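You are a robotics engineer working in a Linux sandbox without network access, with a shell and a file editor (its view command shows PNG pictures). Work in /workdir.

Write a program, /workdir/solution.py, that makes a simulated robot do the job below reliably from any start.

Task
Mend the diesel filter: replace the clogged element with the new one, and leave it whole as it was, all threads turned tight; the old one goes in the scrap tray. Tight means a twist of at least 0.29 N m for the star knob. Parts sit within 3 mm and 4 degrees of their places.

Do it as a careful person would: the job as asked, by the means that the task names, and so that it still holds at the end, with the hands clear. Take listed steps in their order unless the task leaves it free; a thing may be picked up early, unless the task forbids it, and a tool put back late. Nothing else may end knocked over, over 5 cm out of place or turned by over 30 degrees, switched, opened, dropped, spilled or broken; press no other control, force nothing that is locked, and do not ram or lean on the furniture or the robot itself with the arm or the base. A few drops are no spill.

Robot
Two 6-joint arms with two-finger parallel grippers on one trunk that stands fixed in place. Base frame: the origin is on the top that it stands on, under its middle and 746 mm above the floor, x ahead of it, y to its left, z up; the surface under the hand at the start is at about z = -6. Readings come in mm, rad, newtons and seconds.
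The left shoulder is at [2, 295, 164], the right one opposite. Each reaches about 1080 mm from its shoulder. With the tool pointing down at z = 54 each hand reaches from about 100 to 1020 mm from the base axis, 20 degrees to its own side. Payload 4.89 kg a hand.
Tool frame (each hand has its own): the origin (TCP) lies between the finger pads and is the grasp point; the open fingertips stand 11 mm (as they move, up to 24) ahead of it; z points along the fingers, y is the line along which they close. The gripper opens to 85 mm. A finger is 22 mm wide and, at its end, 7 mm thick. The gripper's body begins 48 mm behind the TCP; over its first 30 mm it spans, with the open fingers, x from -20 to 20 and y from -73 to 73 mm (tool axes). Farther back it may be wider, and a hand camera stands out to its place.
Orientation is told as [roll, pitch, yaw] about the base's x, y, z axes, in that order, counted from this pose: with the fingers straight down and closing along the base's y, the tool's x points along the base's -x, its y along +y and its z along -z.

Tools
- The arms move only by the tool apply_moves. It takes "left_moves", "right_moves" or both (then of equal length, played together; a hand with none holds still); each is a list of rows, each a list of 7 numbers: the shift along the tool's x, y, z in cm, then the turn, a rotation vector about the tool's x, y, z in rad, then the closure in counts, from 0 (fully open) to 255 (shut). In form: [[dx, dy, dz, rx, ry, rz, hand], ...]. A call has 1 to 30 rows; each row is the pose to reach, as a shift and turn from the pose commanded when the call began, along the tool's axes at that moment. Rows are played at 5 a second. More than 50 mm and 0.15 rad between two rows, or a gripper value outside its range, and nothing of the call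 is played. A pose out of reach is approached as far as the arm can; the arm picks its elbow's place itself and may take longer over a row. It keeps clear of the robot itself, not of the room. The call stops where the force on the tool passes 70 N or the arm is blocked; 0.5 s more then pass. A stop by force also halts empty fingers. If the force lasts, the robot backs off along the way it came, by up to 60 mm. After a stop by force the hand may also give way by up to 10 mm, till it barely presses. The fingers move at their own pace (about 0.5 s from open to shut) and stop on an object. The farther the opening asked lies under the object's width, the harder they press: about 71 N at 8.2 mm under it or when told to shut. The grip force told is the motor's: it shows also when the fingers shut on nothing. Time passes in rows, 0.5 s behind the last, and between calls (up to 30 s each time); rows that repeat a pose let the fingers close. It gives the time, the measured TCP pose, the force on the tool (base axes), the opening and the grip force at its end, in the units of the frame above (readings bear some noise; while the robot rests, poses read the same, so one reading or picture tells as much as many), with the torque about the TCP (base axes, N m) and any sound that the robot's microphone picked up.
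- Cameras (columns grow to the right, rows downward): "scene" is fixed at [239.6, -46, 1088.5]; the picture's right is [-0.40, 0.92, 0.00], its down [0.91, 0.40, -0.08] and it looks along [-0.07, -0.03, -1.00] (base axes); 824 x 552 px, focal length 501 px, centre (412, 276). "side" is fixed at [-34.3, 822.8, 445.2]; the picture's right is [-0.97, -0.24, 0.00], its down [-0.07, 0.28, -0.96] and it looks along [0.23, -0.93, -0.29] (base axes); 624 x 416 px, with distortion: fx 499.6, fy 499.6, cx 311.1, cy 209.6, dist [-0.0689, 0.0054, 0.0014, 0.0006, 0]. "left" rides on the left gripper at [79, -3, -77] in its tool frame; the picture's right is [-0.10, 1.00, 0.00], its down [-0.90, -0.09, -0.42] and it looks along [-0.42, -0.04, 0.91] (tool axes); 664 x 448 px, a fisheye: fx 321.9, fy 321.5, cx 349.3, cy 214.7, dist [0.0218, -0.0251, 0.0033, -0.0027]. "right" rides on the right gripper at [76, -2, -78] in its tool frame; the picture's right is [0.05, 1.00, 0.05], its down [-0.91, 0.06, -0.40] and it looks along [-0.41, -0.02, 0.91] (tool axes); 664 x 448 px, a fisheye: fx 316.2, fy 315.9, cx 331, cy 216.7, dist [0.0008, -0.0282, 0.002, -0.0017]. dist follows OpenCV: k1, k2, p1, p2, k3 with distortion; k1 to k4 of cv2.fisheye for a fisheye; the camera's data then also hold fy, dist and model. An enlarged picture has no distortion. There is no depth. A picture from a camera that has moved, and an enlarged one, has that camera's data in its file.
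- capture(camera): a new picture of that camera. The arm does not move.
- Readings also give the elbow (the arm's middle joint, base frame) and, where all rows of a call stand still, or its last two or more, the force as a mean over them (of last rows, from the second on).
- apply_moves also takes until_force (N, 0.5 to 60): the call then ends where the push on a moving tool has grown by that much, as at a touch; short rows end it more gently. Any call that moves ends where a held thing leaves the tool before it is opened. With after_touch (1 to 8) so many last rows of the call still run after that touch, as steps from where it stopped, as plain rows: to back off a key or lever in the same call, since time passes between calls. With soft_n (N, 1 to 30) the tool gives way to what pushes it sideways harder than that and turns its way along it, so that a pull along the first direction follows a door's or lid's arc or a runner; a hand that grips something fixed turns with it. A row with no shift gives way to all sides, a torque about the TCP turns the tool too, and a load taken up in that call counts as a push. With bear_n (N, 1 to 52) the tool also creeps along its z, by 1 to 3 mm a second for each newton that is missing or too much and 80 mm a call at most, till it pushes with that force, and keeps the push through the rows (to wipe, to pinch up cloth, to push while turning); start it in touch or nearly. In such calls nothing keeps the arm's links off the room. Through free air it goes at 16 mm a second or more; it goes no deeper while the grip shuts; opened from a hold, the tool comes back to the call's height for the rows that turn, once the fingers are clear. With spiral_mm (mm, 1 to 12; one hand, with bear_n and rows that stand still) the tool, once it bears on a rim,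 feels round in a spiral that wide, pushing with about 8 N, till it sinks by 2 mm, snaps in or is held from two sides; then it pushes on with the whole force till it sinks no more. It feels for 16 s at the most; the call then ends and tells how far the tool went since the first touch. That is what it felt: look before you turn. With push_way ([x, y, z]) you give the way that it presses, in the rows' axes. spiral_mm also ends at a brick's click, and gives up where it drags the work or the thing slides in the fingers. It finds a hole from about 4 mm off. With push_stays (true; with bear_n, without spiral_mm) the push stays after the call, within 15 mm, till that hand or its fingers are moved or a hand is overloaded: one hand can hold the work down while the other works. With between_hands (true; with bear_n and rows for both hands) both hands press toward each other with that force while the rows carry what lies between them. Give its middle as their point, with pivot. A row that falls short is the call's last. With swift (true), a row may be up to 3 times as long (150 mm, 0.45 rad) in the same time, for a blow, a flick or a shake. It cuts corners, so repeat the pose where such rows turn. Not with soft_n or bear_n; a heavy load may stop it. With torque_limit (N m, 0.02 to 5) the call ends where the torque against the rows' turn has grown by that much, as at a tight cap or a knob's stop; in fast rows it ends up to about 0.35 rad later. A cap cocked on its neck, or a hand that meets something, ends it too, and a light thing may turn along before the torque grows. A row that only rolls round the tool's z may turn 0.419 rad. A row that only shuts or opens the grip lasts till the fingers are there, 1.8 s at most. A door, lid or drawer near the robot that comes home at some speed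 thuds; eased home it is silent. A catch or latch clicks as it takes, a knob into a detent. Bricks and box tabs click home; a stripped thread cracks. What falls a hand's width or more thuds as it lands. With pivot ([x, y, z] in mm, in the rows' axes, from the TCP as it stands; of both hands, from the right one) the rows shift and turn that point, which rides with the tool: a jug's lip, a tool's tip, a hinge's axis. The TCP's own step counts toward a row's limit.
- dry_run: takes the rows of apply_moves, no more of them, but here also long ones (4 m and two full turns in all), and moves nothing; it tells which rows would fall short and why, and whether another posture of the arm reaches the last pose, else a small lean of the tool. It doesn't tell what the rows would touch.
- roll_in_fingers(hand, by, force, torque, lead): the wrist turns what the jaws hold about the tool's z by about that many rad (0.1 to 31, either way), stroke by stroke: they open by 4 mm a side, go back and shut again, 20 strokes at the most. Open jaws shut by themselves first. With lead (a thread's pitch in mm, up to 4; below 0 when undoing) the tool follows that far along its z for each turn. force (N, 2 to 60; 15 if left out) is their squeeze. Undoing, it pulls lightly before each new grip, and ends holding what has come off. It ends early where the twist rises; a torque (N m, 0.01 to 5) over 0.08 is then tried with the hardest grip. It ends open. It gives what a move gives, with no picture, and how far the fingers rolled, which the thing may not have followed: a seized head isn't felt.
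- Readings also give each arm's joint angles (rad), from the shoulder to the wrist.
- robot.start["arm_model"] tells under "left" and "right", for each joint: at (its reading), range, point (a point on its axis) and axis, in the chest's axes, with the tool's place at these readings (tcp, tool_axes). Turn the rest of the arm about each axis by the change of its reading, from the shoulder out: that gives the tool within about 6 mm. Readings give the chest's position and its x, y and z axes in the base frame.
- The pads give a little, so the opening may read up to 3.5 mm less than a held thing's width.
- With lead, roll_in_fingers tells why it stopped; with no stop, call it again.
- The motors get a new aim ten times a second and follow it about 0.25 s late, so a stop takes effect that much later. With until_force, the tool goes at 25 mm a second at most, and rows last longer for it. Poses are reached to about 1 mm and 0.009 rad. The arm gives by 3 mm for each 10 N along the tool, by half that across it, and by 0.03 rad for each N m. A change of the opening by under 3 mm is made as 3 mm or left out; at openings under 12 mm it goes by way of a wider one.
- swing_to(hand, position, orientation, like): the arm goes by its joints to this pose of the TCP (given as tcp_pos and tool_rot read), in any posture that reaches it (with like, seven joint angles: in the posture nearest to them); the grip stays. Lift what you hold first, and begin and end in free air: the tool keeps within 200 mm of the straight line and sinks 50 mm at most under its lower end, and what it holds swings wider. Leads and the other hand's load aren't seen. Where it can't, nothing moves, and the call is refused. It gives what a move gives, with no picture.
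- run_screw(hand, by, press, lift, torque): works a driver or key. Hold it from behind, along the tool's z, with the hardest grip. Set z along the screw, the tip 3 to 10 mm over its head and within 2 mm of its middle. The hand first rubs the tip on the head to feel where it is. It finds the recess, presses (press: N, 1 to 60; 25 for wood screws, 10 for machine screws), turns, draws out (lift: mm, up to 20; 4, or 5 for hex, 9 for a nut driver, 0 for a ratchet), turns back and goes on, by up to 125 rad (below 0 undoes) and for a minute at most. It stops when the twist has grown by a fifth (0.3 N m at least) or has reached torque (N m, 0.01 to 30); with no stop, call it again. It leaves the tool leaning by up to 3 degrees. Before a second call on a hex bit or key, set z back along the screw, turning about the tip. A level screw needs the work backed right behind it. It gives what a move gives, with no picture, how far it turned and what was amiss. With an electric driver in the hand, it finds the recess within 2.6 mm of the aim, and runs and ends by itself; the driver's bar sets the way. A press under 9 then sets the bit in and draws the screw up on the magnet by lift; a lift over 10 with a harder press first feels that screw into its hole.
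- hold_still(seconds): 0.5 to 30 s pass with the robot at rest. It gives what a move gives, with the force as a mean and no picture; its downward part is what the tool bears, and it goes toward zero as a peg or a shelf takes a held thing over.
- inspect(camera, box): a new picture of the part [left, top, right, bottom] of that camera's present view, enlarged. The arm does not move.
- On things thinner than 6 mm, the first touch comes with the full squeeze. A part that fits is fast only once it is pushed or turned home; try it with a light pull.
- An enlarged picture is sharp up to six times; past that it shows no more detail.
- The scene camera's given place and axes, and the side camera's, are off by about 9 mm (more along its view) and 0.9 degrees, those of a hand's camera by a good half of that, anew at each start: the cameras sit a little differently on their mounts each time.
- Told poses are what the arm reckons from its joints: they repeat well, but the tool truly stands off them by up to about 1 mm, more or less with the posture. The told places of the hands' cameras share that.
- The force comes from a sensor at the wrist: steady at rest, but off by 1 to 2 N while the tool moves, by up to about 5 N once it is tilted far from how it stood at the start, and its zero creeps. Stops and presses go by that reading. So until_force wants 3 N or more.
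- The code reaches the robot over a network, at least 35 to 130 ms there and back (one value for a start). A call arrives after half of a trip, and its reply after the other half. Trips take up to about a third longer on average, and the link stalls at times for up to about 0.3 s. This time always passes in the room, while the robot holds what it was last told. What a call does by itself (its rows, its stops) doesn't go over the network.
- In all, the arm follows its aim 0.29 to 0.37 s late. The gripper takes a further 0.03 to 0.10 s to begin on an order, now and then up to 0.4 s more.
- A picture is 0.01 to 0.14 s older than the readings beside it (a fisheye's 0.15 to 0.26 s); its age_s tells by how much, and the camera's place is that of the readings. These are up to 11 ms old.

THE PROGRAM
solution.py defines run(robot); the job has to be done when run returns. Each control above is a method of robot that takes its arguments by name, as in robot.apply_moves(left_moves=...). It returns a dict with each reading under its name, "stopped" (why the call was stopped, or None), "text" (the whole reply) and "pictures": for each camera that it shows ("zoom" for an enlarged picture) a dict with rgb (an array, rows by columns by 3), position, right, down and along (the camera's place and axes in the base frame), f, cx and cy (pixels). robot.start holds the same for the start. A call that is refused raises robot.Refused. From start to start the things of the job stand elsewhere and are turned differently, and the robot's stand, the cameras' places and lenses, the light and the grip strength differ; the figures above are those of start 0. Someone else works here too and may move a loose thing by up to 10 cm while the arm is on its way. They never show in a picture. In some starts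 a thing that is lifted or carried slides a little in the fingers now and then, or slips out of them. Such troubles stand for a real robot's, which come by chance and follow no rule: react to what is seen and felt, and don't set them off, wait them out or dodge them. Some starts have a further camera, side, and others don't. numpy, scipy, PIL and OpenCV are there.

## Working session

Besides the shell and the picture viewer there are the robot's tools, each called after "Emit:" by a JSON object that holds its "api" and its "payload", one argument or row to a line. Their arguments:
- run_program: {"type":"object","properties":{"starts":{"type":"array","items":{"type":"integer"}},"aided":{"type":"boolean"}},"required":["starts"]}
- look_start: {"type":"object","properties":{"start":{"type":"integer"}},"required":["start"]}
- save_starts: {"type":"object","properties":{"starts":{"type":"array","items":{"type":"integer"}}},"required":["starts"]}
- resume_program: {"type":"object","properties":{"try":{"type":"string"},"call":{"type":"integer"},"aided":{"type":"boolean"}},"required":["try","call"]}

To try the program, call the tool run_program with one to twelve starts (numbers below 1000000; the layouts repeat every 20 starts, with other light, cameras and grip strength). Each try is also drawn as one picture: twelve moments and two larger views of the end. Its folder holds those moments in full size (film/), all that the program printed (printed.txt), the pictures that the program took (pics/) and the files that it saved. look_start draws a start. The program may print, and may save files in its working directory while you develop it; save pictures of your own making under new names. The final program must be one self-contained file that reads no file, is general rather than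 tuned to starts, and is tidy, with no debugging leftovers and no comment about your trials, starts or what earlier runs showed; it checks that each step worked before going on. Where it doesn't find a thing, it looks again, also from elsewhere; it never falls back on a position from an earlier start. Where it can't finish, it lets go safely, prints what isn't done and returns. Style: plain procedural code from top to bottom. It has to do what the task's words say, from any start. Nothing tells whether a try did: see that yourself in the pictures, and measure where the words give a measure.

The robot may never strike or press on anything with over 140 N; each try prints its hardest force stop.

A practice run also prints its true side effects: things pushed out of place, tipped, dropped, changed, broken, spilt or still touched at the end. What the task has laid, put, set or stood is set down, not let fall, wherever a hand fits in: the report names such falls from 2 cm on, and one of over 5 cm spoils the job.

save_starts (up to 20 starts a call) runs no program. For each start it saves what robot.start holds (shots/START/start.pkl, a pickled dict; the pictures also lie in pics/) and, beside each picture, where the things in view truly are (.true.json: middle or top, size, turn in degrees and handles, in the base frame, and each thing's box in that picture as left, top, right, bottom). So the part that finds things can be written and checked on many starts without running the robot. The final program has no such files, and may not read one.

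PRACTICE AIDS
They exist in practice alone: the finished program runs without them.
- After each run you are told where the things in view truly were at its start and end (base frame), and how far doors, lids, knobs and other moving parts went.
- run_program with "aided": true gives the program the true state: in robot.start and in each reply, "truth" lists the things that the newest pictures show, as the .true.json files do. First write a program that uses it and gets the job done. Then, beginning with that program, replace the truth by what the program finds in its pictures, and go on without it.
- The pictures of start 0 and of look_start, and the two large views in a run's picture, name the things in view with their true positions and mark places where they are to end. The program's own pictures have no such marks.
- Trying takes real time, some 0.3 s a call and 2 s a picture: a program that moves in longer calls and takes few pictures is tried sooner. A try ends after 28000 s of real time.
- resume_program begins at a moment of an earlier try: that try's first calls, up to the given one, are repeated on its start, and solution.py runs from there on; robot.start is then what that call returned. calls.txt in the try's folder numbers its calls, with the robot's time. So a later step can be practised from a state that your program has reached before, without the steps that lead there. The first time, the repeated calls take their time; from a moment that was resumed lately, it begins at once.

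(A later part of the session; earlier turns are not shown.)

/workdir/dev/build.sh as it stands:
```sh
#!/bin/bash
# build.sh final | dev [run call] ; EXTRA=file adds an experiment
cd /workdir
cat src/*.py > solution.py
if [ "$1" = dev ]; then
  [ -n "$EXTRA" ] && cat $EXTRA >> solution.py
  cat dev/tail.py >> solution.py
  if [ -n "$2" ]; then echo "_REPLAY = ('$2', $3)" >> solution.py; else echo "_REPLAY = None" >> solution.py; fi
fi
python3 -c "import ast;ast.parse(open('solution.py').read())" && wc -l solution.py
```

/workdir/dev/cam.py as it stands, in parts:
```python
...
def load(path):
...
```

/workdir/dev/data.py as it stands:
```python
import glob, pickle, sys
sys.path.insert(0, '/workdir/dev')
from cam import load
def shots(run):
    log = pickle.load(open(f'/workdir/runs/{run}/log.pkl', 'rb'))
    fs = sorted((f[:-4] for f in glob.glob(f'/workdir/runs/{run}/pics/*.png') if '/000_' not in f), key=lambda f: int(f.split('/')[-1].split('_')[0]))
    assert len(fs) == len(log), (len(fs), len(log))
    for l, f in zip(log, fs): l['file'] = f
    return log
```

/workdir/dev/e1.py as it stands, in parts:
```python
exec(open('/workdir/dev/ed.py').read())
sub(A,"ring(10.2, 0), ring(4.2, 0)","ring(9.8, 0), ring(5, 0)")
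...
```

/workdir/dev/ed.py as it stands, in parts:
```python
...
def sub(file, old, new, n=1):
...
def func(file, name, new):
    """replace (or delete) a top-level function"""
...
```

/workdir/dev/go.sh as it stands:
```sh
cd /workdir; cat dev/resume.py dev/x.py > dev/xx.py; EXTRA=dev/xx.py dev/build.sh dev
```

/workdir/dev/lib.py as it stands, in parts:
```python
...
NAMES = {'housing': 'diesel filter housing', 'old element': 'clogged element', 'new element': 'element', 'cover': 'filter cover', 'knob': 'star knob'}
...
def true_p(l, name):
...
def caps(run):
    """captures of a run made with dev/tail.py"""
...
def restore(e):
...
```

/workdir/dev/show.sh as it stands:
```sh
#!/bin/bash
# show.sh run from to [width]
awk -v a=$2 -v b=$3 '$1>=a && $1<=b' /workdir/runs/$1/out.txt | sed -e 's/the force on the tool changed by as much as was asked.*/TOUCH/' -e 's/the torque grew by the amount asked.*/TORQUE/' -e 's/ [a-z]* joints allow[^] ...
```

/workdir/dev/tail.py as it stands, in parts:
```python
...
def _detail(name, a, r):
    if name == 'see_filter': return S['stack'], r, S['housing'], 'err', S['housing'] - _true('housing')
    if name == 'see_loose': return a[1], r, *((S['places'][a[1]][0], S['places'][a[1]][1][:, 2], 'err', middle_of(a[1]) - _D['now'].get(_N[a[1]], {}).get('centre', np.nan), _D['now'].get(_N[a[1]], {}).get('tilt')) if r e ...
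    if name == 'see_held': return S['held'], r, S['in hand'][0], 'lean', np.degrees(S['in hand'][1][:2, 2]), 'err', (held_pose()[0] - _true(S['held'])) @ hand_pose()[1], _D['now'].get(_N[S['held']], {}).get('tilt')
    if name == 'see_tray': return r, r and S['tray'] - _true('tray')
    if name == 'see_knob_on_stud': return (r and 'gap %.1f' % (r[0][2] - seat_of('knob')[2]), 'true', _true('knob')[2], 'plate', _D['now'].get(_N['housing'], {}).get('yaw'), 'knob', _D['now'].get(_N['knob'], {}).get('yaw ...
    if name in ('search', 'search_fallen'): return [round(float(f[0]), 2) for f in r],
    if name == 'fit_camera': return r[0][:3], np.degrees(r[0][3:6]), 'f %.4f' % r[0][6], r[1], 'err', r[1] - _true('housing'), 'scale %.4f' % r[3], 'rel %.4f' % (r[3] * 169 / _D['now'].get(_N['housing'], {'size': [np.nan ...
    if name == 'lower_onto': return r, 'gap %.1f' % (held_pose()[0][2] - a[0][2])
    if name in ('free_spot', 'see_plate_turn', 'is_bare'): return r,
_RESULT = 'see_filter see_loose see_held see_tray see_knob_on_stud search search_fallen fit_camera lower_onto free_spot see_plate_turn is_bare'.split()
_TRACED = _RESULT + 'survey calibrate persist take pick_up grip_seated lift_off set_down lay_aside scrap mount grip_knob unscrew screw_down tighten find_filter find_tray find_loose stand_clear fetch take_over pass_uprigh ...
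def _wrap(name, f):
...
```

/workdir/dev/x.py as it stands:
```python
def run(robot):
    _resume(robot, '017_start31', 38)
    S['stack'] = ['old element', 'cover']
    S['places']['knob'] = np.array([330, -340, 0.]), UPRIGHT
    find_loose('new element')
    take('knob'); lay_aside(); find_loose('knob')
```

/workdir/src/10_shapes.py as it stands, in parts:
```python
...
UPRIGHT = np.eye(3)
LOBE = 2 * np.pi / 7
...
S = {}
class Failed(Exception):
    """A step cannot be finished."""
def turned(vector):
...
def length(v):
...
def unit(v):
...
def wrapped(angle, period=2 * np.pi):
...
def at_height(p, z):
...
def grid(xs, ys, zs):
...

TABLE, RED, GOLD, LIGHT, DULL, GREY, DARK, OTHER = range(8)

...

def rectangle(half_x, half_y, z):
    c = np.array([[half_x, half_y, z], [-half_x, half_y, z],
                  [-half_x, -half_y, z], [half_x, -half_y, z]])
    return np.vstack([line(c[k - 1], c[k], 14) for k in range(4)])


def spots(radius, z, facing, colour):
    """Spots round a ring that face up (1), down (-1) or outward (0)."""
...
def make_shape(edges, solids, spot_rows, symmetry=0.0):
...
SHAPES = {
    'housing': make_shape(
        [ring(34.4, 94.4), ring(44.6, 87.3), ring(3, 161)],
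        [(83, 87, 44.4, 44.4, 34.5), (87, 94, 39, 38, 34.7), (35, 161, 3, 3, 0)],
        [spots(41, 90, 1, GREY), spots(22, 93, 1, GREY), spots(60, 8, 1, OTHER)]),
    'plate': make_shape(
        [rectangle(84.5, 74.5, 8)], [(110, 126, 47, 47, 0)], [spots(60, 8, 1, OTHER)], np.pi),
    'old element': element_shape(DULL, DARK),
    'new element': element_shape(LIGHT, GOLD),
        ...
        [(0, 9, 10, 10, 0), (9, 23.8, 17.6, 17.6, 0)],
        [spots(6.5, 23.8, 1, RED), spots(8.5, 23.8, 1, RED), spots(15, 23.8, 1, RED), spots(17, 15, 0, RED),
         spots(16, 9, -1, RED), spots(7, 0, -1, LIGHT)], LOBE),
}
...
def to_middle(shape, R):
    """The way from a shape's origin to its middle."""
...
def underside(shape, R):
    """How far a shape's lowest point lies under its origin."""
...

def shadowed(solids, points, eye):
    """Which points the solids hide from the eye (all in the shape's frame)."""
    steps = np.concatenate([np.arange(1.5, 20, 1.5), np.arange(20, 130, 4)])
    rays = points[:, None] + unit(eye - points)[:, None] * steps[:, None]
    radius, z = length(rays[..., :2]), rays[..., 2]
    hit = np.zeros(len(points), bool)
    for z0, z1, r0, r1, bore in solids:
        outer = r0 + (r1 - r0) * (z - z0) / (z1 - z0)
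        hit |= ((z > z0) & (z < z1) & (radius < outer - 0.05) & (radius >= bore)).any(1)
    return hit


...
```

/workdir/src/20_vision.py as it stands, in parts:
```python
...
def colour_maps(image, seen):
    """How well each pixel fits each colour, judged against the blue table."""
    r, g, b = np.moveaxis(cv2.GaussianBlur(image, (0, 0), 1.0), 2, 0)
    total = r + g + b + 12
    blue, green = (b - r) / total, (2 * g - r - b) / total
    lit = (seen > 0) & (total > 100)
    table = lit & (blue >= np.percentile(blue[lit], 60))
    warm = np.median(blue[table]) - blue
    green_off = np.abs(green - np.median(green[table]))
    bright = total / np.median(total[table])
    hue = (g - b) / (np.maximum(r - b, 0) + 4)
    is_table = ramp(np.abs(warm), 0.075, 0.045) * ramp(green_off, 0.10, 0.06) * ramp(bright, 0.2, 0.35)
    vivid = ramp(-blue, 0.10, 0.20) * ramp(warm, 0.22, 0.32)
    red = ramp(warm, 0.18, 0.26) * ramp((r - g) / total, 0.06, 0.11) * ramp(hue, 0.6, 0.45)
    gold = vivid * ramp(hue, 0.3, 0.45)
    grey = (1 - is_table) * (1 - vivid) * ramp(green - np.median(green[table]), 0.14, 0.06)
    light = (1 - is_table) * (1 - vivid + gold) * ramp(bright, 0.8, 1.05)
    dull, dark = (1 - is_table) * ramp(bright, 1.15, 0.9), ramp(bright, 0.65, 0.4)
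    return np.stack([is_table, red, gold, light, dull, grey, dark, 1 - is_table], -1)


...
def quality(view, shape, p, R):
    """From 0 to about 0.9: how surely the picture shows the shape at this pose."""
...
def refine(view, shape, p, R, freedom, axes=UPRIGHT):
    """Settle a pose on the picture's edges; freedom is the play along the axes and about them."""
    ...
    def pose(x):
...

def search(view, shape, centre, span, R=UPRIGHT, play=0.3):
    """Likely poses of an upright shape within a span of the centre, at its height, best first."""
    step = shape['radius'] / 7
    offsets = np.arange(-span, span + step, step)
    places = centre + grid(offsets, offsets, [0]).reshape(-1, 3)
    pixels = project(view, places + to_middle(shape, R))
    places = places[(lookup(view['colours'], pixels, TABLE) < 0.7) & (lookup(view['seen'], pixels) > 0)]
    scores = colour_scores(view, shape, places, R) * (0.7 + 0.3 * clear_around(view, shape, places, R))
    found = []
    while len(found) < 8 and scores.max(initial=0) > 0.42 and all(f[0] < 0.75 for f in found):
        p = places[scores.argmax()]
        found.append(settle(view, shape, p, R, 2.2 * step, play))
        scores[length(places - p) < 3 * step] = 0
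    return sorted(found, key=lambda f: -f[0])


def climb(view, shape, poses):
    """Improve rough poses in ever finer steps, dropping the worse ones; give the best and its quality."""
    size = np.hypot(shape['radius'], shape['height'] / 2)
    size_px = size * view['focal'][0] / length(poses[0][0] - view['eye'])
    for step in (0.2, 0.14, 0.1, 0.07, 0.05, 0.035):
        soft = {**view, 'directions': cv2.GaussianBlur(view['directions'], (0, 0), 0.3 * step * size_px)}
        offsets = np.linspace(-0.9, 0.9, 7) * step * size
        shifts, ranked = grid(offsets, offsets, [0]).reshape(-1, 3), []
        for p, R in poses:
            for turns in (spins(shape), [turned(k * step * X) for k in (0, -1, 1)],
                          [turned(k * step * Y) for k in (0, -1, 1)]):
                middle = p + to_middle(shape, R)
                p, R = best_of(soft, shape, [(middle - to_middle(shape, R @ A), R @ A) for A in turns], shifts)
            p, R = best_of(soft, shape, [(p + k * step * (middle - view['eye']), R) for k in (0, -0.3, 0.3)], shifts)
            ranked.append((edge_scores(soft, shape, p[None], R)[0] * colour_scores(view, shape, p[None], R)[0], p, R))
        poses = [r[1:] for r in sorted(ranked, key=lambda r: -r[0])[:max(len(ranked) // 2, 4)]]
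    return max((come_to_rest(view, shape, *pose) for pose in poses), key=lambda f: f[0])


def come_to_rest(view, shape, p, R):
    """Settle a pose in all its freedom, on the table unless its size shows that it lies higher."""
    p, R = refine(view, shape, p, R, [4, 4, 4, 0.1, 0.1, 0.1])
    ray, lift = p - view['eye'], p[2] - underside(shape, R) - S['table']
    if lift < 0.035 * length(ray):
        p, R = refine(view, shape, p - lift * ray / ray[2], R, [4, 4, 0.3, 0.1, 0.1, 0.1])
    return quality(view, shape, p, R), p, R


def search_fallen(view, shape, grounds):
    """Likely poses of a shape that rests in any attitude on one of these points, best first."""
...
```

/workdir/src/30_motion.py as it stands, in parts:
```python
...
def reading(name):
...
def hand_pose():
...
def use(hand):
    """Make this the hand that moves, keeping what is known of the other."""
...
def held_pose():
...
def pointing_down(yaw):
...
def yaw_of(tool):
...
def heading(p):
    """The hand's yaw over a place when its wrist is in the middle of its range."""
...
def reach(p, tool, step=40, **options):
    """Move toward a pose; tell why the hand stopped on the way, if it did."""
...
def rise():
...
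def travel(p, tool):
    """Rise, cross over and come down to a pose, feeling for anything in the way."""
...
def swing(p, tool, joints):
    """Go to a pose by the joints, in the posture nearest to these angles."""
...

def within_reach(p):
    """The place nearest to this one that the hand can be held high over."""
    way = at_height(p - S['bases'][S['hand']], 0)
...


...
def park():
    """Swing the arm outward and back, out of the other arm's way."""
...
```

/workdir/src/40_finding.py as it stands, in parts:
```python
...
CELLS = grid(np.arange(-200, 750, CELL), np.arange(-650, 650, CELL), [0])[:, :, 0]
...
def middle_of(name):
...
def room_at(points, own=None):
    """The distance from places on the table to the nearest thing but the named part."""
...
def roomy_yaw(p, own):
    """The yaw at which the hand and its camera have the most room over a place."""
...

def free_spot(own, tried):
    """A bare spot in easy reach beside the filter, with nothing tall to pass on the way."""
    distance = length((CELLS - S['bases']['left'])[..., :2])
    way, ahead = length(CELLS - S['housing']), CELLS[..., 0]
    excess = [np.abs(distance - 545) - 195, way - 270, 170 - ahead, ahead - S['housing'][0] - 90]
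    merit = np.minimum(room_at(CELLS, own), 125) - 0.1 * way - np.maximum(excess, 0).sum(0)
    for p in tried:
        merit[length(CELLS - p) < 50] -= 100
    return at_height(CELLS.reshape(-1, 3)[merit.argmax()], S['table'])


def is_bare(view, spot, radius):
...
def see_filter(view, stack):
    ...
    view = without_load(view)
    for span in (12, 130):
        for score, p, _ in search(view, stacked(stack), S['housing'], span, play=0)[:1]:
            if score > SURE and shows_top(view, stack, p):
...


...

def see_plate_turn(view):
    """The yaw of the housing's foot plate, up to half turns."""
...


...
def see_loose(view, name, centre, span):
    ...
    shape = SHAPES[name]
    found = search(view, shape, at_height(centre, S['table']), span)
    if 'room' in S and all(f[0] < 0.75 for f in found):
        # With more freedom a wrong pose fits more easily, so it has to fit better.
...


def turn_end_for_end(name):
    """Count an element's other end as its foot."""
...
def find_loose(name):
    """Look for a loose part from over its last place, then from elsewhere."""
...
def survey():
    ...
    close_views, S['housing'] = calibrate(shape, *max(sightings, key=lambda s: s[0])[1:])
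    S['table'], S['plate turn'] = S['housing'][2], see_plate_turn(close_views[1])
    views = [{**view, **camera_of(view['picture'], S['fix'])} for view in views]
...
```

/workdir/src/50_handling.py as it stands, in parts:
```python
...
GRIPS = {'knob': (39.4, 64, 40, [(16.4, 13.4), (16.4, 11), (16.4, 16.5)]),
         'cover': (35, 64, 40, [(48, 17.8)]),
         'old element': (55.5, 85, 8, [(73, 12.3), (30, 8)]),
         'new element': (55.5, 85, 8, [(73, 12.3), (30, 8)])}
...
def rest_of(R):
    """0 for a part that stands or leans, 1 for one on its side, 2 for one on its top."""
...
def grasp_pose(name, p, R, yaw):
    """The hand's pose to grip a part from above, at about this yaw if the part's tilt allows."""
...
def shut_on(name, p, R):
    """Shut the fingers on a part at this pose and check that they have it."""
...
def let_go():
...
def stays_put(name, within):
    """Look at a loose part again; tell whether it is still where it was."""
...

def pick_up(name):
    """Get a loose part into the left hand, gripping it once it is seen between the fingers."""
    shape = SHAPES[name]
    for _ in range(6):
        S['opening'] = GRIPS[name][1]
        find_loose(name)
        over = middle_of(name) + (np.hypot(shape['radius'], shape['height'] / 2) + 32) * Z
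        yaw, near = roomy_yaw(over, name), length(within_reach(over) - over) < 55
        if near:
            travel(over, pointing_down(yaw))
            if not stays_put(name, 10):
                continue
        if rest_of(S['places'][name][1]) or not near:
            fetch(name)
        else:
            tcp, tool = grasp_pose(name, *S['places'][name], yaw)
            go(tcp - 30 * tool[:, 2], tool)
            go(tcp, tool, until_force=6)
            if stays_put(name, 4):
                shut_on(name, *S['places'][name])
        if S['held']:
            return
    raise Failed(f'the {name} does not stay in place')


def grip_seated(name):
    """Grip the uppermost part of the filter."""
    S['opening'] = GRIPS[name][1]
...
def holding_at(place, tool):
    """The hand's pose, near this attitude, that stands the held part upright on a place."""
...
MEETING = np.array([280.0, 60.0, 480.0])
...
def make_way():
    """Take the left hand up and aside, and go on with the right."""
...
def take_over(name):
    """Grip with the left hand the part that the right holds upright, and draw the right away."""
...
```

View /workdir/dev/a.png

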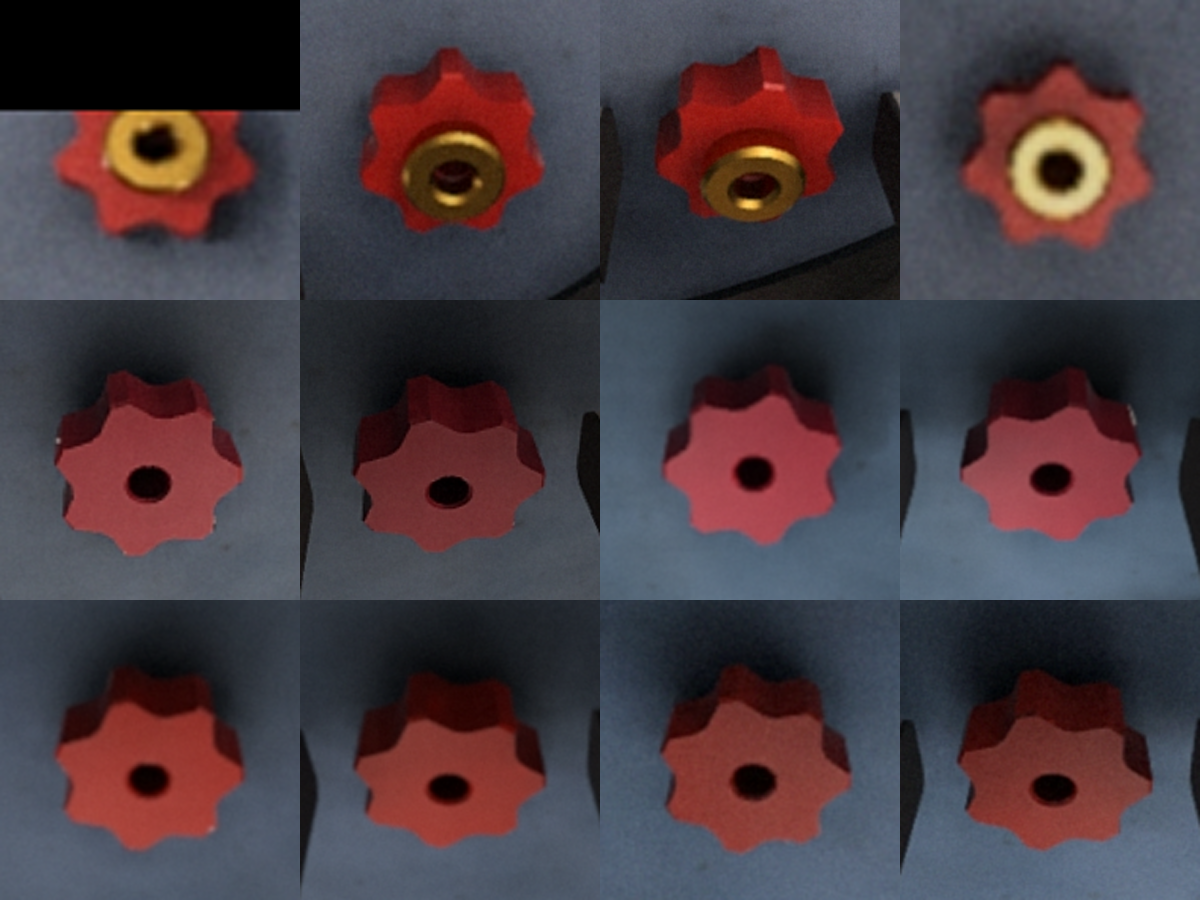

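```bash
cd /workdir && cat > /tmp/e.py <<'EOF'
exec(open('/workdir/dev/ed.py').read())
sub(A, "TABLE, RED, GOLD, LIGHT, DULL, GREY, DARK, OTHER = range(8)", "TABLE, RED, GOLD, BRASS, LIGHT, DULL, GREY, DARK, OTHER = range(9)")
sub(A, """        [spots(6.5, 23.8, 1, RED), spots(8.5, 23.8, 1, RED), spots(15, 23.8, 1, RED), spots(17, 15, 0, RED),
         spots(16, 9, -1, RED), spots(7, 0, -1, LIGHT)], LOBE),""", """        [spots(radius, 23.8, 1, RED) for radius in (6.5, 8.5, 15)]
        + [spots(17, 15, 0, RED), spots(16, 9, -1, RED), spots(7, 0, -1, BRASS)], LOBE),""")
sub(A, """    'plate': make_shape(
        [rectangle(84.5, 74.5, 8)], [(110, 126, 47, 47, 0)], [spots(60, 8, 1, OTHER)], np.pi),
""", "")
func(A, 'rectangle', '')
func(D, 'see_plate_turn', '')
sub(D, "S['table'], S['plate turn'] = S['housing'][2], see_plate_turn(close_views[1])", "S['table'] = S['housing'][2]")
sub(B, "    return np.stack([is_table, red, gold, light, dull, grey, dark, 1 - is_table], -1)",
 "    brass = np.maximum(gold, light)\n    return np.stack([is_table, red, gold, brass, light, dull, grey, dark, 1 - is_table], -1)")
sub(B, "R=UPRIGHT, play=0.3):", "R=UPRIGHT, play=0):")
sub(B, "[4, 4, 0.3, 0.1, 0.1, 0.1])", "[4, 4, 0, 0.1, 0.1, 0.1])")
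sub(D, "S['housing'], span, play=0)[:1]", "S['housing'], span)[:1]")
EOF
python3 /tmp/e.py; cat > dev/t3.py <<'EOF'
exec(open('/workdir/dev/lib.py').read())
ims=[]
for run,ns in (('018_start31',(4,8,11,35)),('017_start31',range(33,42)),('012_start31',(110,112,114,116,119,122))):
  for e in caps(run):
    t=e['truth'].get('star knob')
    if run[:3]=='018' and not t: t={'centre':[226.6,-395.6,7.5],'tilt':180}
    if not t or e['n'] not in ns: continue
    v=restore(e); sh=SHAPES['knob']; o=np.arange(-140,141,sh['radius']/4); t0=time.time()
    f=search_fallen(v,sh,at_height(t['centre'],S['table'])+[3,2,0]+grid(o,o,[0]).reshape(-1,3))
    g=search(v,sh,at_height(t['centre'],S['table']),100)
    print(run[:3],e['n'],t['tilt'],'d %.0f'%length(v['eye']-t['centre']),'%.1fs'%(time.time()-t0),np.array([x[0] for x in f]),f and (round(np.degrees(np.arccos(f[0][2][2,2]))),f[0][1]+to_middle(sh,f[0][2])-t['centre']),'upright',g and round(g[0][0],2))
EOF
timeout 500 python3 dev/t3.py
cat > dev/t10.py <<'EOF'
exec(open('/workdir/dev/lib.py').read())
import collections
res=collections.defaultdict(list)
for d in sorted(glob.glob('/workdir/runs/'+sys.argv[1])):
  run=d.split('/')[-1]
  for e in caps(run):
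    if 'pick_up' not in e['label']: continue
    v=None
    for name in ('knob','cover','new element'):
        t=e['truth'].get(NAMES[name])
        if not t or t.get('tilt',0)>3 or length((np.array(t['centre'])-e['pose'][0])[:2])>15: continue
        v=restore(e); g=search(v,SHAPES[name],at_height(t['centre'],S['table'])+[3,2,0],140)
        res[name].append((round(float(g[0][0]),2) if g else 0, round(float(length((g[0][1]-true_p(e,name))[:2])),1) if g else 99, run[-7:], e['n'], int(e['pose'][0][2])))
for n,r in res.items(): print(n,len(r),sorted(r)[:5],'maxerr',max(x[1] for x in r))
EOF
timeout 500 python3 dev/t10.py '01[012]*'
```

```text
018 4 180 d 301 1.9s [0.93] (176, array([-0.68, -0.49,  1.21])) upright 0.52
018 8 180 d 153 2.2s [0.79] (176, array([-0.31,  0.15,  0.97])) upright 0.46
018 11 180 d 117 6.1s [0.75 0.75 0.5  0.49 0.45 0.4 ] (177, array([-0.38,  0.41,  1.04])) upright 0.42
018 35 180 d 307 1.9s [0.89] (171, array([ 1.64, -0.84,  1.38])) upright 0.44
017 35 180 d 407 1.9s [0.79] (179, array([ 2.12, -2.43, -0.12])) upright 0.66
017 38 180 d 296 1.9s [0.88] (171, array([ 2.73, -1.51,  1.47])) upright 0.43
017 41 180 d 159 2.0s [0.84] (178, array([ 2.12, -0.27,  0.24])) upright 0.39
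012 110 42 d 504 1.9s [0.86] (31, array([ 4.49,  1.05, -1.74])) upright 0.57
012 112 42 d 444 7.7s [0.75 0.75 0.75 0.75 0.74 0.73] (41, array([ 1.35,  0.08, -1.45])) upright 0.57
012 114 42 d 449 1.7s [0.79] (16, array([ 7.02,  7.79, 27.59])) upright 0.6
012 116 42 d 471 1.8s [0.79] (22, array([ 5.83,  3.17, -2.34])) upright 0.62
012 119 42 d 150 3.6s [0.87 0.7  0.7 ] (43, array([ 1.33, -0.36, -1.65])) upright 0.45
012 122 42 d 293 2.9s [0.85 0.66] (42, array([ 1.93,  0.03, -1.56])) upright 0.65
new element 82 [(0.6, 2.1, 'start31', 189, 89), (0.66, 4.5, 'start31', 186, 123), (0.82, 0.5, 'start43', 179, 78), (0.82, 1.6, '_start0', 150, 80), (0.82, 2.5, 'start31', 183, 217)] maxerr 4.5
cover 68 [(0.36, 63.2, 'start31', 106, 217), (0.71, 0.9, 'start33', 169, 59), (0.75, 0.4, 'start43', 200, 60), (0.77, 1.3, '_start0', 171, 60), (0.78, 0.9, 'start61', 173, 55)] maxerr 63.2
knob 68 [(0.79, 0.9, 'start61', 188, 197), (0.8, 0.1, 'start29', 245, 204), (0.8, 0.4, 'start29', 239, 204), (0.8, 0.8, 'start37', 198, 196), (0.81, 0.2, 'start21', 184, 197)] maxerr 1.5
```

```bash
cd /workdir && dev/show.sh 011_start31 172 192 170; python3 - <<'EOF'
exec(open('/workdir/dev/lib.py').read())
for e in caps('011_start31'):
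    if e['n'] in (183,186,189): print(e['n'], e['S']['table'], e['S']['scale'], e['truth']['element'])
EOF
```

```text
172 348 . 5 [380.5,195.7,226.8] [0.002,0.002,-0.255] F [0.5,0.7,-0.7] Tz 0.0 w 85.2 0.1 
173 350 = see_tray True [1.6 0.01 3.56]
173 350 > move_part new element
173 350 > take new element
173 350 > pick_up new element
173 350 > find_loose new element
174 350 . 17 [233.8,-274.6,217.3] [-0.001,0.0,-1.335] F [0.4,0.9,-0.6] Tz 0.01 w 85.2 0.1 
175 354 = search []
175 354 = see_loose new element False {'name': 'element','centre': [331.0,209.0,44.0],'size': [58.0,58.0,88.0],'yaw': 68.0,'tilt': 0,'foot_top_z': [0.0,88.0]}
176 354 . 15 [309.9,170.3,370.4] [-0.002,0.002,-0.389] F [0.9,0.1,0.2] Tz 0.01 w 85.2 0.0 
177 358 = search [0.91]
177 358 = see_loose new element True [333. 208.4 -4.24] [0. 0. 1.] err [ 2. -0.6 -4.24]
178 358 . 6 [333.0,208.6,217.8] [0.0,0.0,0.147] F [0.9,0.7,-0.4] Tz 0.02 w 85.2 0.1 
179 360 . 4 {'uf': 8} [333.3,208.4,119.9] [0.002,0.0,0.145] F [0.1,0.8,-0.4] Tz 0.01 w 85.2 0.1 
180 365 = search [0.87]
180 365 = see_loose new element True [312.03 231.42 0.5 ] [0. 0. 1.] err [ 1.03 -0.58 0.5 ]
180 365 > find_loose new element
181 365 . 6 [333.2,208.3,217.5] [0.002,0.0,0.145] F [0.3,-0.2,-1.4] Tz -0.01 w 85.2 0.2 
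182 367 . 3 [312.0,231.8,217.5] [-0.002,-0.002,0.005] F [0.2,0.3,-0.4] Tz 0.0 w 85.2 0.1 
183 369 = search [0.88]
183 369 = see_loose new element True [312.31 231.38 -0.18] [0. 0. 1.] err [ 1.31 -0.62 -0.18]
184 369 . 2 [312.0,231.8,217.4] [-0.002,0.0,0.005] F [0.2,0.4,-0.3] Tz 0.0 w 85.2 0.1 
185 370 . 4 {'uf': 8} [312.3,231.4,123.6] [-0.002,0.0,0.005] F [0.6,0.3,-0.4] Tz 0.02 w 85.2 0.0 
186 375 = search [0.88]
186 375 = see_loose new element True [312.18 231.4 0.42] [0. 0. 1.] err [ 1.18 -0.6 0.42]
187 375 . 2 [312.3,231.5,119.9] [-0.002,0.0,0.005] F [0.6,0.3,-0.6] Tz 0.01 w 85.2 0.0 
188 376 . 2 {'uf': 6} [312.5,231.4,89.7] [-0.002,0.0,0.005] F [0.4,-0.2,-0.5] Tz 0.01 w 85.2 0.1 
189 378 = search [0.89]
189 378 = see_loose new element True [312.26 231.6 0.23] [0. 0. 1.] err [ 1.26 -0.4 0.23]
190 378 . 1 [312.5,231.4,90.1] [-0.002,-0.002,0.005] F [1.1,-0.6,0.2] Tz 0.0 w 57.6 67.9 
191 380 . 11 [312.2,231.6,283.3] [-0.002,0.0,0.005] F [0.2,-0.6,-1.3] Tz -0.01 w 57.6 68.1 
191 383 > mount
191 383 > find_filter
192 383 . 11 [413.0,-106.3,292.5] [-0.003,0.0,-0.764] F [0.3,0.7,-1.3] Tz 0.0 w 57.6 68.0 
183 -4.43591955502626 1.04513236926107 {'name': 'element', 'centre': [311.0, 232.0, 44.0], 'size': [58.0, 58.0, 88.0], 'yaw': 68.0, 'tilt': 0, 'foot_top_z': [0.0, 88.0]}
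186 -4.43591955502626 1.04513236926107 {'name': 'element', 'centre': [311.0, 232.0, 44.0], 'size': [58.0, 58.0, 88.0], 'yaw': 68.0, 'tilt': 0, 'foot_top_z': [0.0, 88.0]}
189 -4.43591955502626 1.04513236926107 {'name': 'element', 'centre': [311.0, 232.0, 44.0], 'size': [58.0, 58.0, 88.0], 'yaw': 68.0, 'tilt': 0, 'foot_top_z': [0.0, 88.0]}
```

```bash
cd /workdir && cat > /tmp/e.py <<'EOF'
exec(open('/workdir/dev/ed.py').read())
sub(B, "R=UPRIGHT, play=0):", "R=UPRIGHT, play=0.3):")
sub(D, "S['housing'], span)[:1]", "S['housing'], span, play=0)[:1]")
func(B, 'come_to_rest', '''
def come_to_rest(view, shape, p, R):
    """Settle a pose in all its freedom, on the table unless its size shows that it lies higher."""
    p, R = refine(view, shape, p, R, [4, 4, 4, 0.1, 0.1, 0.1])
    ray, lift = p - view['eye'], over_table(shape, p, R)
    if lift < 0.035 * length(ray):
        p, R = refine(view, shape, p - lift * ray / ray[2], R, [4, 4, 0.3, 0.1, 0.1, 0.1])
    return quality(view, shape, p, R) * (over_table(shape, p, R) > -4), p, R
''')
sub(A, '''def shadowed(''', '''def over_table(shape, p, R):
    """How far a shape's lowest point lies over the table."""
    return p[2] - underside(shape, R) - S['table']


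def shadowed(''')
sub(D, "    found = search(view, shape, at_height(centre, S['table']), span)\n", "    found = [f for f in search(view, shape, at_height(centre, S['table']), span) if over_table(shape, *f[1:]) > -4]\n")
EOF
python3 /tmp/e.py; sed -i 's/g=search(v,sh,at_height(t\[.centre.\],S\[.table.\]),100)/g=[x for x in search(v,sh,at_height(t["centre"],S["table"]),100) if over_table(sh,*x[1:])>-4]/' dev/t3.py; sed -i 's/, run\[-7:\], e/, g and round(float(over_table(SHAPES[name],*g[0][1:])),1), run[-7:], e/; s/print(n,len(r),sorted(r)\[:5\],/print(n,len(r),sorted(r)[:3],"minz",sorted(x[2] for x in r if x[0]>0.6)[:3],/' dev/t10.py; (timeout 500 python3 dev/t3.py > /tmp/a.txt &  timeout 500 python3 dev/t10.py '01[012]*'; wait; cat /tmp/a.txt)
```

```text
new element 82 [(0.78, 2.6, -1.5, 'start43', 176, 115), (0.84, 1.5, 0.8, '_start0', 150, 80), (0.85, 0.8, 0.7, '_start4', 163, 122)] minz [-1.5, -1.1, -0.3] maxerr 2.6
cover 68 [(0.36, 63.2, 0.1, 'start31', 106, 217), (0.72, 1.1, 0.3, 'start33', 169, 59), (0.74, 0.2, 0.7, 'start43', 200, 60)] minz [-0.7, -0.5, -0.5] maxerr 63.2
knob 68 [(0.79, 0.9, 0.0, 'start61', 188, 197), (0.8, 0.1, 0.1, 'start29', 245, 204), (0.8, 0.4, 0.1, 'start29', 239, 204)] minz [-0.4, -0.4, -0.2] maxerr 1.5
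018 4 180 d 301 1.9s [0.93] (176, array([-0.68, -0.49,  1.22])) upright 0.52
018 8 180 d 153 1.9s [0.78] (177, array([-0.63,  0.4 ,  0.25])) upright []
018 11 180 d 117 6.0s [0.76 0.76 0.5  0.49 0.46 0.4 ] (177, array([-0.92,  0.61,  0.27])) upright 0.48
018 35 180 d 307 1.9s [0.9] (171, array([ 1.64, -0.88,  1.24])) upright 0.43
017 35 180 d 407 1.8s [0.8] (179, array([ 2.13, -2.47, -0.13])) upright 0.66
017 38 180 d 296 1.7s [0.88] (171, array([ 2.75, -1.48,  1.3 ])) upright 0.42
017 41 180 d 159 1.7s [0.87] (178, array([ 2.82, -0.48, -0.99])) upright 0.43
012 110 42 d 504 1.8s [0.86] (31, array([ 4.4 ,  1.  , -1.71])) upright 0.57
012 112 42 d 444 7.4s [0.75 0.75 0.75 0.75 0.74 0.73] (39, array([ 1.82,  0.3 , -1.17])) upright 0.57
012 114 42 d 449 1.7s [0.79] (16, array([ 7.02,  7.79, 27.59])) upright 0.6
012 116 42 d 471 1.8s [0.8] (22, array([ 5.85,  3.14, -2.4 ])) upright 0.62
012 119 42 d 150 3.7s [0.89 0.71 0.71] (43, array([ 1.26, -0.02, -0.95])) upright 0.45
012 122 42 d 293 2.9s [0.85 0.67] (42, array([ 1.85,  0.06, -1.52])) upright 0.65
```

```bash
cd /workdir && dev/go.sh
```

```text
1508 solution.py
```

Emit:
{"api": "resume_program", "payload": {
  "try": "017_start31",
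  "call": 142,
  "aided": true
}}

```text
start 31: the program crashed; ended at 348 s after 16 calls; force stops 0; side effects: none; picture: runs/019_start31/film.png
truly, at the start (base frame, mm): diesel filter housing middle [376.0, -68.0, 80.0], turned -94.0 degrees; element middle [233.0, -273.0, 40.0], turned -27.0 degrees; filter cover middle [376.0, -68.0, 115.0], turned -94.0 degrees; star knob middle [376.0, -67.0, 157.0], turned 72.0 degrees; scrap top [331.0, 209.0, 0.0], turned -84.0 degrees; leaflet middle [590.0, -52.0, 139.0], turned -95.0 degrees; scrap tray middle [331.0, 209.0, 15.0], turned -84.0 degrees
truly, at the end (base frame, mm): 
calls 16 cpu 4
Traceback (most recent call last):
  File "solution.py", line 1503, in run
    _run(_Robot(robot, _recorded(_REPLAY[0])[:_REPLAY[1] + 1] if _REPLAY else []))
    ~~~~^^^^^^^^^^^^^^^^^^^^^^^^^^^^^^^^^^^^^^^^^^^^^^^^^^^^^^^^^^^^^^^^^^^^^^^^^^
  File "solution.py", line 1423, in run
    take('knob'); lay_aside(); find_loose('knob')
    ~~~~^^^^^^^^
  File "solution.py", line 1481, in g
    r = f(*a, **k)
  File "solution.py", line 1315, in take
    pick_up(name)
    ~~~~~~~^^^^^^
  File "solution.py", line 1481, in g
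    r = f(*a, **k)
  File "solution.py", line 1022, in pick_up
    fetch(name)
    ~~~~~^^^^^^
  File "solution.py", line 1481, in g
    r = f(*a, **k)
  File "solution.py", line 1202, in fetch
    travel(tcp - 30 * tool[:, 2], tool)
    ~~~~~~^^^^^^^^^^^^^^^^^^^^^^^^^^^^^
  File "solution.py", line 620, in travel
    go(at_height(p, min(height, 420)), tool)
    ~~^^^^^^^^^^^^^^^^^^^^^^^^^^^^^^^^^^^^^^
  File "solution.py", line 600, in go
    raise Failed(f'the hand did not get to {p.round()}: {stopped or "out of reach"}')
<run_path>.Failed: the hand did not get to [ 224. -394.  401.]: out of reach
```

```bash
cd /workdir && dev/show.sh 019_start31 0 30 330; python3 - <<'EOF'
import pickle
s=pickle.load(open('/workdir/shots/0/start.pkl','rb'))
for h in ('left','right'): print(h, s['arm_model'][h])
EOF
```

```text
 0 292 > find_loose new element
 1 292 . 4 [369.9,-279.9,227.3] [-0.002,-0.008,-1.376] F [0.8,0.6,-0.5] Tz 0.0 w 85.2 0.1 
 2 294 = search [0.91]
 2 294 = see_loose new element True [ 370.45 -280.38 -4.83] [0. 0. 1.] err [nan nan nan] None
 2 294 > take knob
 2 294 > pick_up knob
 2 294 > find_loose knob
 3 294 . 18 [321.4,-315.3,227.0] [-0.002,0.002,0.747] F [0.5,0.6,-0.5] Tz 0.0 w 64.4 0.0 
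 4 298 = search [0.5,0.49,0.43,0.29,0.29,0.29,0.23,0.22]
 4 298 = search_fallen [0.94]
 4 298 = see_loose knob True [ 226.37 -395.69 21.22] [-0.06 -0.04 -1. ] err [nan nan nan] None
 5 298 . 24 [262.6,-368.2,220.8] [0.002,0.002,-2.163] F [0.8,0.6,-0.4] Tz 0.0 w 64.4 0.0 
 6 306 . 14 [225.6,-396.3,217.3] [0.004,0.002,2.477] F [0.7,-0.1,-1.0] Tz 0.01 w 64.4 0.1 
 7 310 . 5 {'uf': 8} [225.7,-396.2,61.9] [0.004,0.002,2.477] F [0.6,-0.1,0.1] Tz 0.02 w 64.4 0.0 
 8 317 = search [0.8]
 8 317 = search_fallen [0.79]
 8 317 = see_loose knob True [ 225.31 -394.79 19.99] [ 0.05 -0.03 -1. ] err [nan nan nan] None
 8 317 > fetch knob
 9 317 . 10 [215.4,-344.4,380.5] [0.004,0.002,2.477] F [0.2,0.3,-0.9] Tz 0.0 w 64.4 0.0 
 10 322 . 24 [541.1,280.2,472.5] [-0.005,0.0,-0.861] F [0.2,-0.4,-0.5] Tz 0.0 w 64.4 0.0 
 11 327 . 13 [400.5,519.2,520.5] [-0.003,0.0,0.682] F [0.9,-0.2,-0.4] Tz 0.0 w 64.4 0.0 
 12 330 . 24 [273.1,-591.9,400.6] [0.03,-0.016,-1.487] F [0.2,-0.1,-0.2] Tz 0.0 w 64.4 0.1 
 13 336 . 8 [234.0,-405.2,400.8] [0.021,-0.047,-0.965] F [0.0,-0.3,-0.1] Tz 0.01 w 64.4 0.0 right hand out of reach,approached as far as the arm can: row 7 (row 7: the arm would meet the robot's body; short by 15.0 mm and 0.052 rad)
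 13 338 > park
 14 338 . 2 [234.7,-406.0,400.0] [0.021,-0.047,-0.967] F [0.2,-0.2,0.5] Tz 0.01 w 64.4 0.1 
 15 340 . 24 [22.1,-819.6,398.8] [0.014,0.0,-2.176] F [0.5,0.0,0.1] Tz -0.01 w 64.4 0.1 
 16 345 . 11 [-315.5,-749.2,399.9] [-0.007,0.004,-2.695] F [0.3,0.2,0.2] Tz 0.03 w 64.4 0.0 
 16 348 !! fetch Failed('the hand did not get to [ 224. -394. 401.]: out of reach')
left {'at': [0.43179, 0.04189, 0.00017, 1.50273, 1.54444, 1.56957, 0.4297], 'range': [[-2.96706, 2.96706], [-1.65806, 1.95477], [0.0, 0.0], [0.03491, 2.86234], [-1.15192, 4.76475], [-2.96706, 2.96706], [-3.05433, 3.05433]], 'point': [[60.0, 420.0, 0.0], [2.2, 294.7, 0.0], [2.2, 294.7, 0.0], [73.2, 406.2, 424.7], [429.1, 242.2, 434.9], [376.0, 126.8, 434.9], [466.7, 84.9, 334.9]], 'axis': [[0.0, 0.0, -1.0], [0.4186, 0.9082, 0.0], [0.0, 0.0, 0.0], [0.4186, 0.9082, 0.0], [-0.4186, -0.9082, 0.0], [0.9082, -0.4186, -0.0001], [0.0007, 0.0011, 1.0]], 'slides': [False, False, False, False, False, False, False], 'tcp': [466.6, 84.7, 192.9], 'tool_axes': [[-1.0, 0.0021, 0.0006], [0.0021, 1.0, -0.0011], [-0.0007, -0.0011, -1.0]]}
right {'at': [0.0103, -0.15411, 0.0, 1.71496, 1.56102, 1.57062, 0.0103], 'range': [[-2.96706, 2.96706], [-1.65806, 1.95477], [0.0, 0.0], [0.03491, 2.86234], [-1.15192, 4.76475], [-2.96706, 2.96706], [-3.05433, 3.05433]], 'point': [[60.0, -420.0, 0.0], [58.6, -282.0, 0.0], [58.6, -282.0, 0.0], [-5.3, -413.7, 420.0], [386.6, -409.6, 423.9], [385.3, -282.7, 423.9], [485.3, -281.6, 323.9]], 'axis': [[0.0, 0.0, 1.0], [-0.0103, 0.9999, 0.0], [0.0, 0.0, 0.0], [-0.0103, 0.9999, 0.0], [0.0103, -0.9999, 0.0], [-0.9999, -0.0103, -0.0001], [0.0001, 0.0002, -1.0]], 'slides': [False, False, False, False, False, False, False], 'tcp': [485.4, -281.6, 181.9], 'tool_axes': [[-1.0, 0.0, -0.0001], [0.0, 1.0, 0.0002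], [0.0001, 0.0002, -1.0]]}
```

View /workdir/runs/019_start31/film.png

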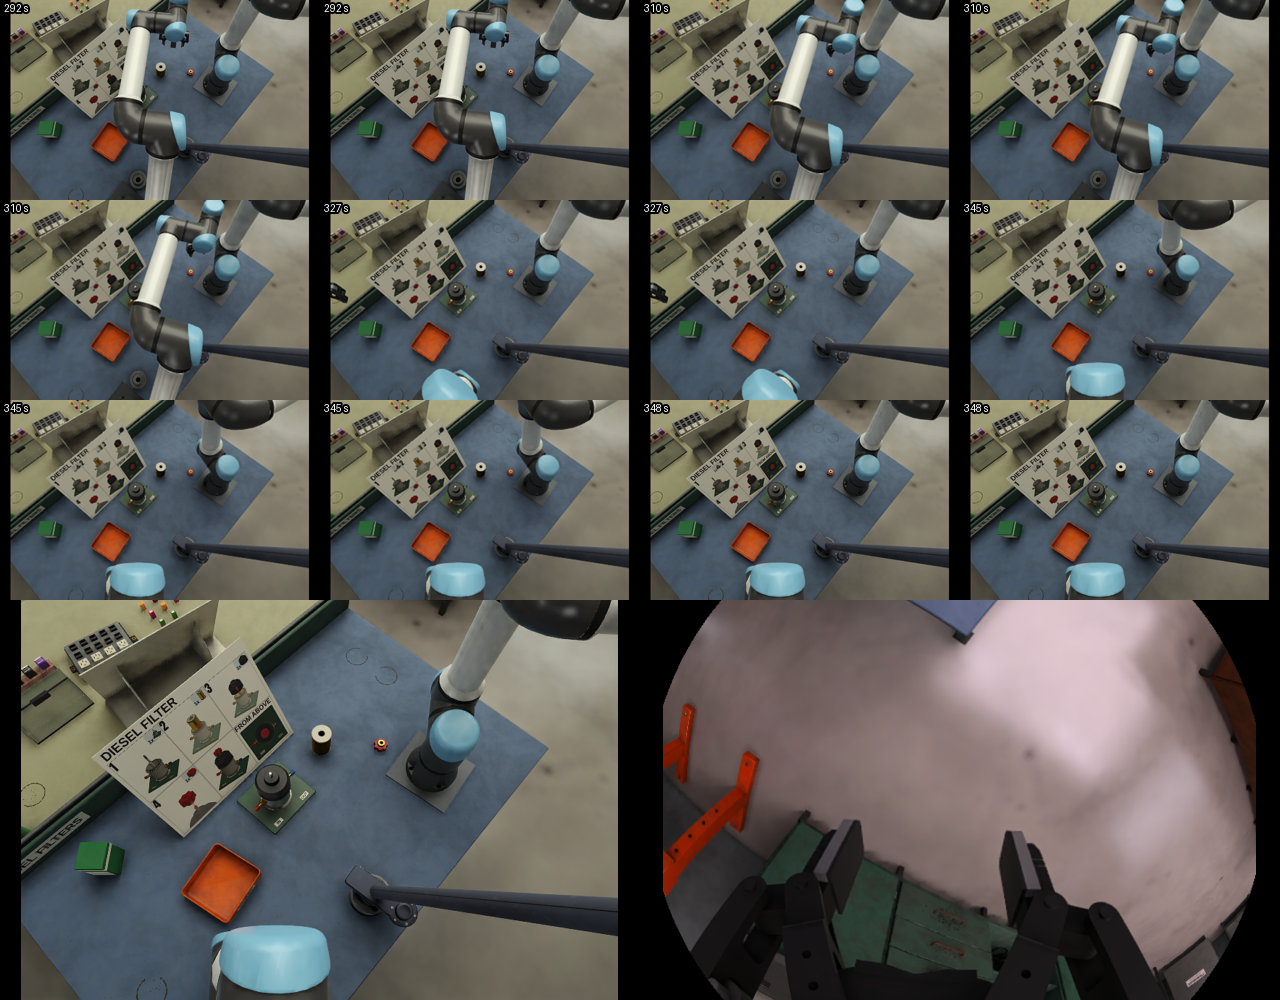

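```bash
cd /workdir && cat > /tmp/e.py <<'EOF'
exec(open('/workdir/dev/ed.py').read())
func(C, 'within_reach', '''
def within_reach(p, hand='left'):
    """The place nearest to this one that a hand can be held high over."""
    way = at_height(p - S['bases'][hand], 0)
    return p + unit(way) * (np.clip(length(way), 280, 780) - length(way))


def reaches(hand, p):
    return length(within_reach(p, hand) - p) < 55
''')
func(D, 'free_spot', '''
def free_spot(own, tried):
    """A bare spot beside the filter that both hands reach, with nothing tall to pass on the way."""
    left, right = (length((CELLS - S['bases'][hand])[..., :2]) for hand in ('left', 'right'))
    way, ahead = length(CELLS - S['housing']), CELLS[..., 0]
    excess = [350 - left, left - 740, 250 - right, way - 270, 170 - ahead, ahead - S['housing'][0] - 90]
    merit = np.minimum(room_at(CELLS, own), 125) - 0.1 * way - np.maximum(excess, 0).sum(0)
    for p in tried:
        merit[length(CELLS - p) < 50] -= 100
    return at_height(CELLS.reshape(-1, 3)[merit.argmax()], S['table'])
''')
func(E, 'pick_up', '''
def pick_up(name):
    """Get a loose part into the left hand, gripping it once it is seen between the fingers."""
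    shape = SHAPES[name]
    for _ in range(8):
        S['opening'] = GRIPS[name][1]
        find_loose(name)
        over = middle_of(name) + (np.hypot(shape['radius'], shape['height'] / 2) + 32) * Z
        if not reaches('left', over):
            with_right_hand(bring_near, name)
            continue
        yaw = roomy_yaw(over, name)
        travel(over, pointing_down(yaw))
        if not stays_put(name, 10):
            continue
        if not rest_of(S['places'][name][1]):
            come_down_on(name, yaw)
            if stays_put(name, 4):
                shut_on(name, *S['places'][name])
        elif reaches('right', over):
            with_right_hand(pass_upright, name)
        else:
            bring_near(name)
        if S['held']:
            return
    raise Failed(f'the {name} does not stay in place')
''')
sub(E, '''def pick_up(name):''', '''def come_down_on(name, yaw):
    """Bring the open fingers round a loose part."""
    tcp, tool = grasp_pose(name, *S['places'][name], yaw)
    near = length(hand_pose()[0] - tcp) < 80 and abs(wrapped(yaw_of(hand_pose()[1]) - yaw_of(tool))) < 0.5
    S['opening'] = GRIPS[name][1]
    (go if near else travel)(tcp - 30 * tool[:, 2], tool)
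    reach(tcp, tool, until_force=6)
    if length(hand_pose()[0] - tcp) > 6:
        raise Failed(f'the fingers do not get round the {name}')


def pick_up(name):''')
func(E, 'pass_upright', '''
def grip_as_it_lies(name):
    p, R = S['places'][name]
    ends = middle_of(name) + np.outer([-100, 100], R[:, 2])
    if 'element' in name and rest_of(R) and room_at(ends, name).argmax():
        # The hand's camera comes down beyond the foot.
        turn_end_for_end(name)
    come_down_on(name, roomy_yaw(p, name))
    shut_on(name, *S['places'][name])


def leave_as_it_lay(name, tcp, tool):
    """Put the held part on a bare spot, lying as it did when the hand had this pose."""
    spot, (p, R) = free_spot(name, []), S['in hand']
    height = tcp[2] - over_table(SHAPES[name], tcp + tool @ p, tool @ R)
    tool = turned((roomy_yaw(spot, name) - yaw_of(tool)) * Z) @ tool
    travel(at_height(spot, height + 15), tool)
    reach(at_height(spot, height - 5), tool, step=2, until_force=5)
    S['places'][name] = held_pose()
    let_go()
    rise()


def bring_near(name):
    """Move a part, as it lies, to where both hands reach it."""
    grip_as_it_lies(name)
    leave_as_it_lay(name, *hand_pose())


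def pass_upright(name):
    """Pick up a fallen part with the right hand, turn it upright and pass it to the left hand."""
    grip_as_it_lies(name)
    gripped, ready = hand_pose(), (at_height(MEETING, 400), pointing_down(heading(MEETING)))
    travel(*ready)
    joints = np.array(reading('joint angles'))
    if rest_of(held_pose()[1]) == 1:
        turn, wrist = -np.pi / 2 * Y, [np.pi / 2, 0, 0]
    else:
        turn, wrist = np.pi * X, [0, -np.pi, 0]
    try:
        swing(*holding_at(MEETING, ready[1] @ turned(turn)), joints + np.append(np.zeros(4), wrist))
        take_over(name)
    finally:
        make_way()
        swing(*ready, joints)
        if S['held']:
            leave_as_it_lay(name, *gripped)
''')
func(E, 'fetch', '''
def with_right_hand(step, name):
    """Do a step with the right hand while the left waits aside."""
    make_way()
    try:
        step(name)
    finally:
        park()
        use('left')
''')
EOF
python3 /tmp/e.py; sed -i 's/fetch take_over/with_right_hand bring_near leave_as_it_lay come_down_on take_over/' dev/tail.py; dev/go.sh
```

```text
1538 solution.py
```

Emit:
{"api": "resume_program", "payload": {
  "try": "017_start31",
  "call": 142,
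  "aided": true
}}

```text
start 31: the program crashed; ended at 434 s after 46 calls; force stops 0; side effects: none; picture: runs/020_start31/film.png
truly, at the start (base frame, mm): diesel filter housing middle [376.0, -68.0, 80.0], turned -94.0 degrees; element middle [233.0, -273.0, 40.0], turned -27.0 degrees; filter cover middle [376.0, -68.0, 115.0], turned -94.0 degrees; star knob middle [376.0, -67.0, 157.0], turned 72.0 degrees; scrap top [331.0, 209.0, 0.0], turned -84.0 degrees; leaflet middle [590.0, -52.0, 139.0], turned -95.0 degrees; scrap tray middle [331.0, 209.0, 15.0], turned -84.0 degrees
truly, at the end (base frame, mm): diesel filter housing middle [377.0, -71.0, 80.0], turned -94.0 degrees; element middle [369.0, -279.0, 40.0], turned 19.0 degrees; filter cover middle [377.0, -71.0, 115.0], turned -94.0 degrees; star knob middle [171.0, 59.0, 8.0], turned -57.0 degrees; scrap top [331.0, 209.0, 0.0], turned -84.0 degrees
calls 46 cpu 8
Traceback (most recent call last):
  File "solution.py", line 1533, in run
    _run(_Robot(robot, _recorded(_REPLAY[0])[:_REPLAY[1] + 1] if _REPLAY else []))
    ~~~~^^^^^^^^^^^^^^^^^^^^^^^^^^^^^^^^^^^^^^^^^^^^^^^^^^^^^^^^^^^^^^^^^^^^^^^^^^
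  File "solution.py", line 1453, in run
    take('knob'); lay_aside(); find_loose('knob')
    ~~~~^^^^^^^^
  File "solution.py", line 1511, in g
    r = f(*a, **k)
  File "solution.py", line 1345, in take
    pick_up(name)
    ~~~~~~~^^^^^^
  File "solution.py", line 1511, in g
    r = f(*a, **k)
  File "solution.py", line 1043, in pick_up
    with_right_hand(pass_upright, name)
    ~~~~~~~~~~~~~~~^^^^^^^^^^^^^^^^^^^^
  File "solution.py", line 1511, in g
    r = f(*a, **k)
  File "solution.py", line 1243, in with_right_hand
    step(name)
    ~~~~^^^^^^
  File "solution.py", line 1511, in g
    r = f(*a, **k)
  File "solution.py", line 1230, in pass_upright
    swing(*holding_at(MEETING, ready[1] @ turned(turn)), joints + np.append(np.zeros(4), wrist))
    ~~~~~^^^^^^^^^^^^^^^^^^^^^^^^^^^^^^^^^^^^^^^^^^^^^^^^^^^^^^^^^^^^^^^^^^^^^^^^^^^^^^^^^^^^^^^
  File "solution.py", line 629, in swing
    S['reply'] = S['robot'].swing_to(hand=S['hand'], position=p.tolist(), orientation=angles.tolist(),
                 ~~~~~~~~~~~~~~~~~~~^^^^^^^^^^^^^^^^^^^^^^^^^^^^^^^^^^^^^^^^^^^^^^^^^^^^^^^^^^^^^^^^^^
  File "solution.py", line 1491, in f
    r = getattr(self.robot, kind)(**kw)
Refused: it found no way there; nothing moved
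```

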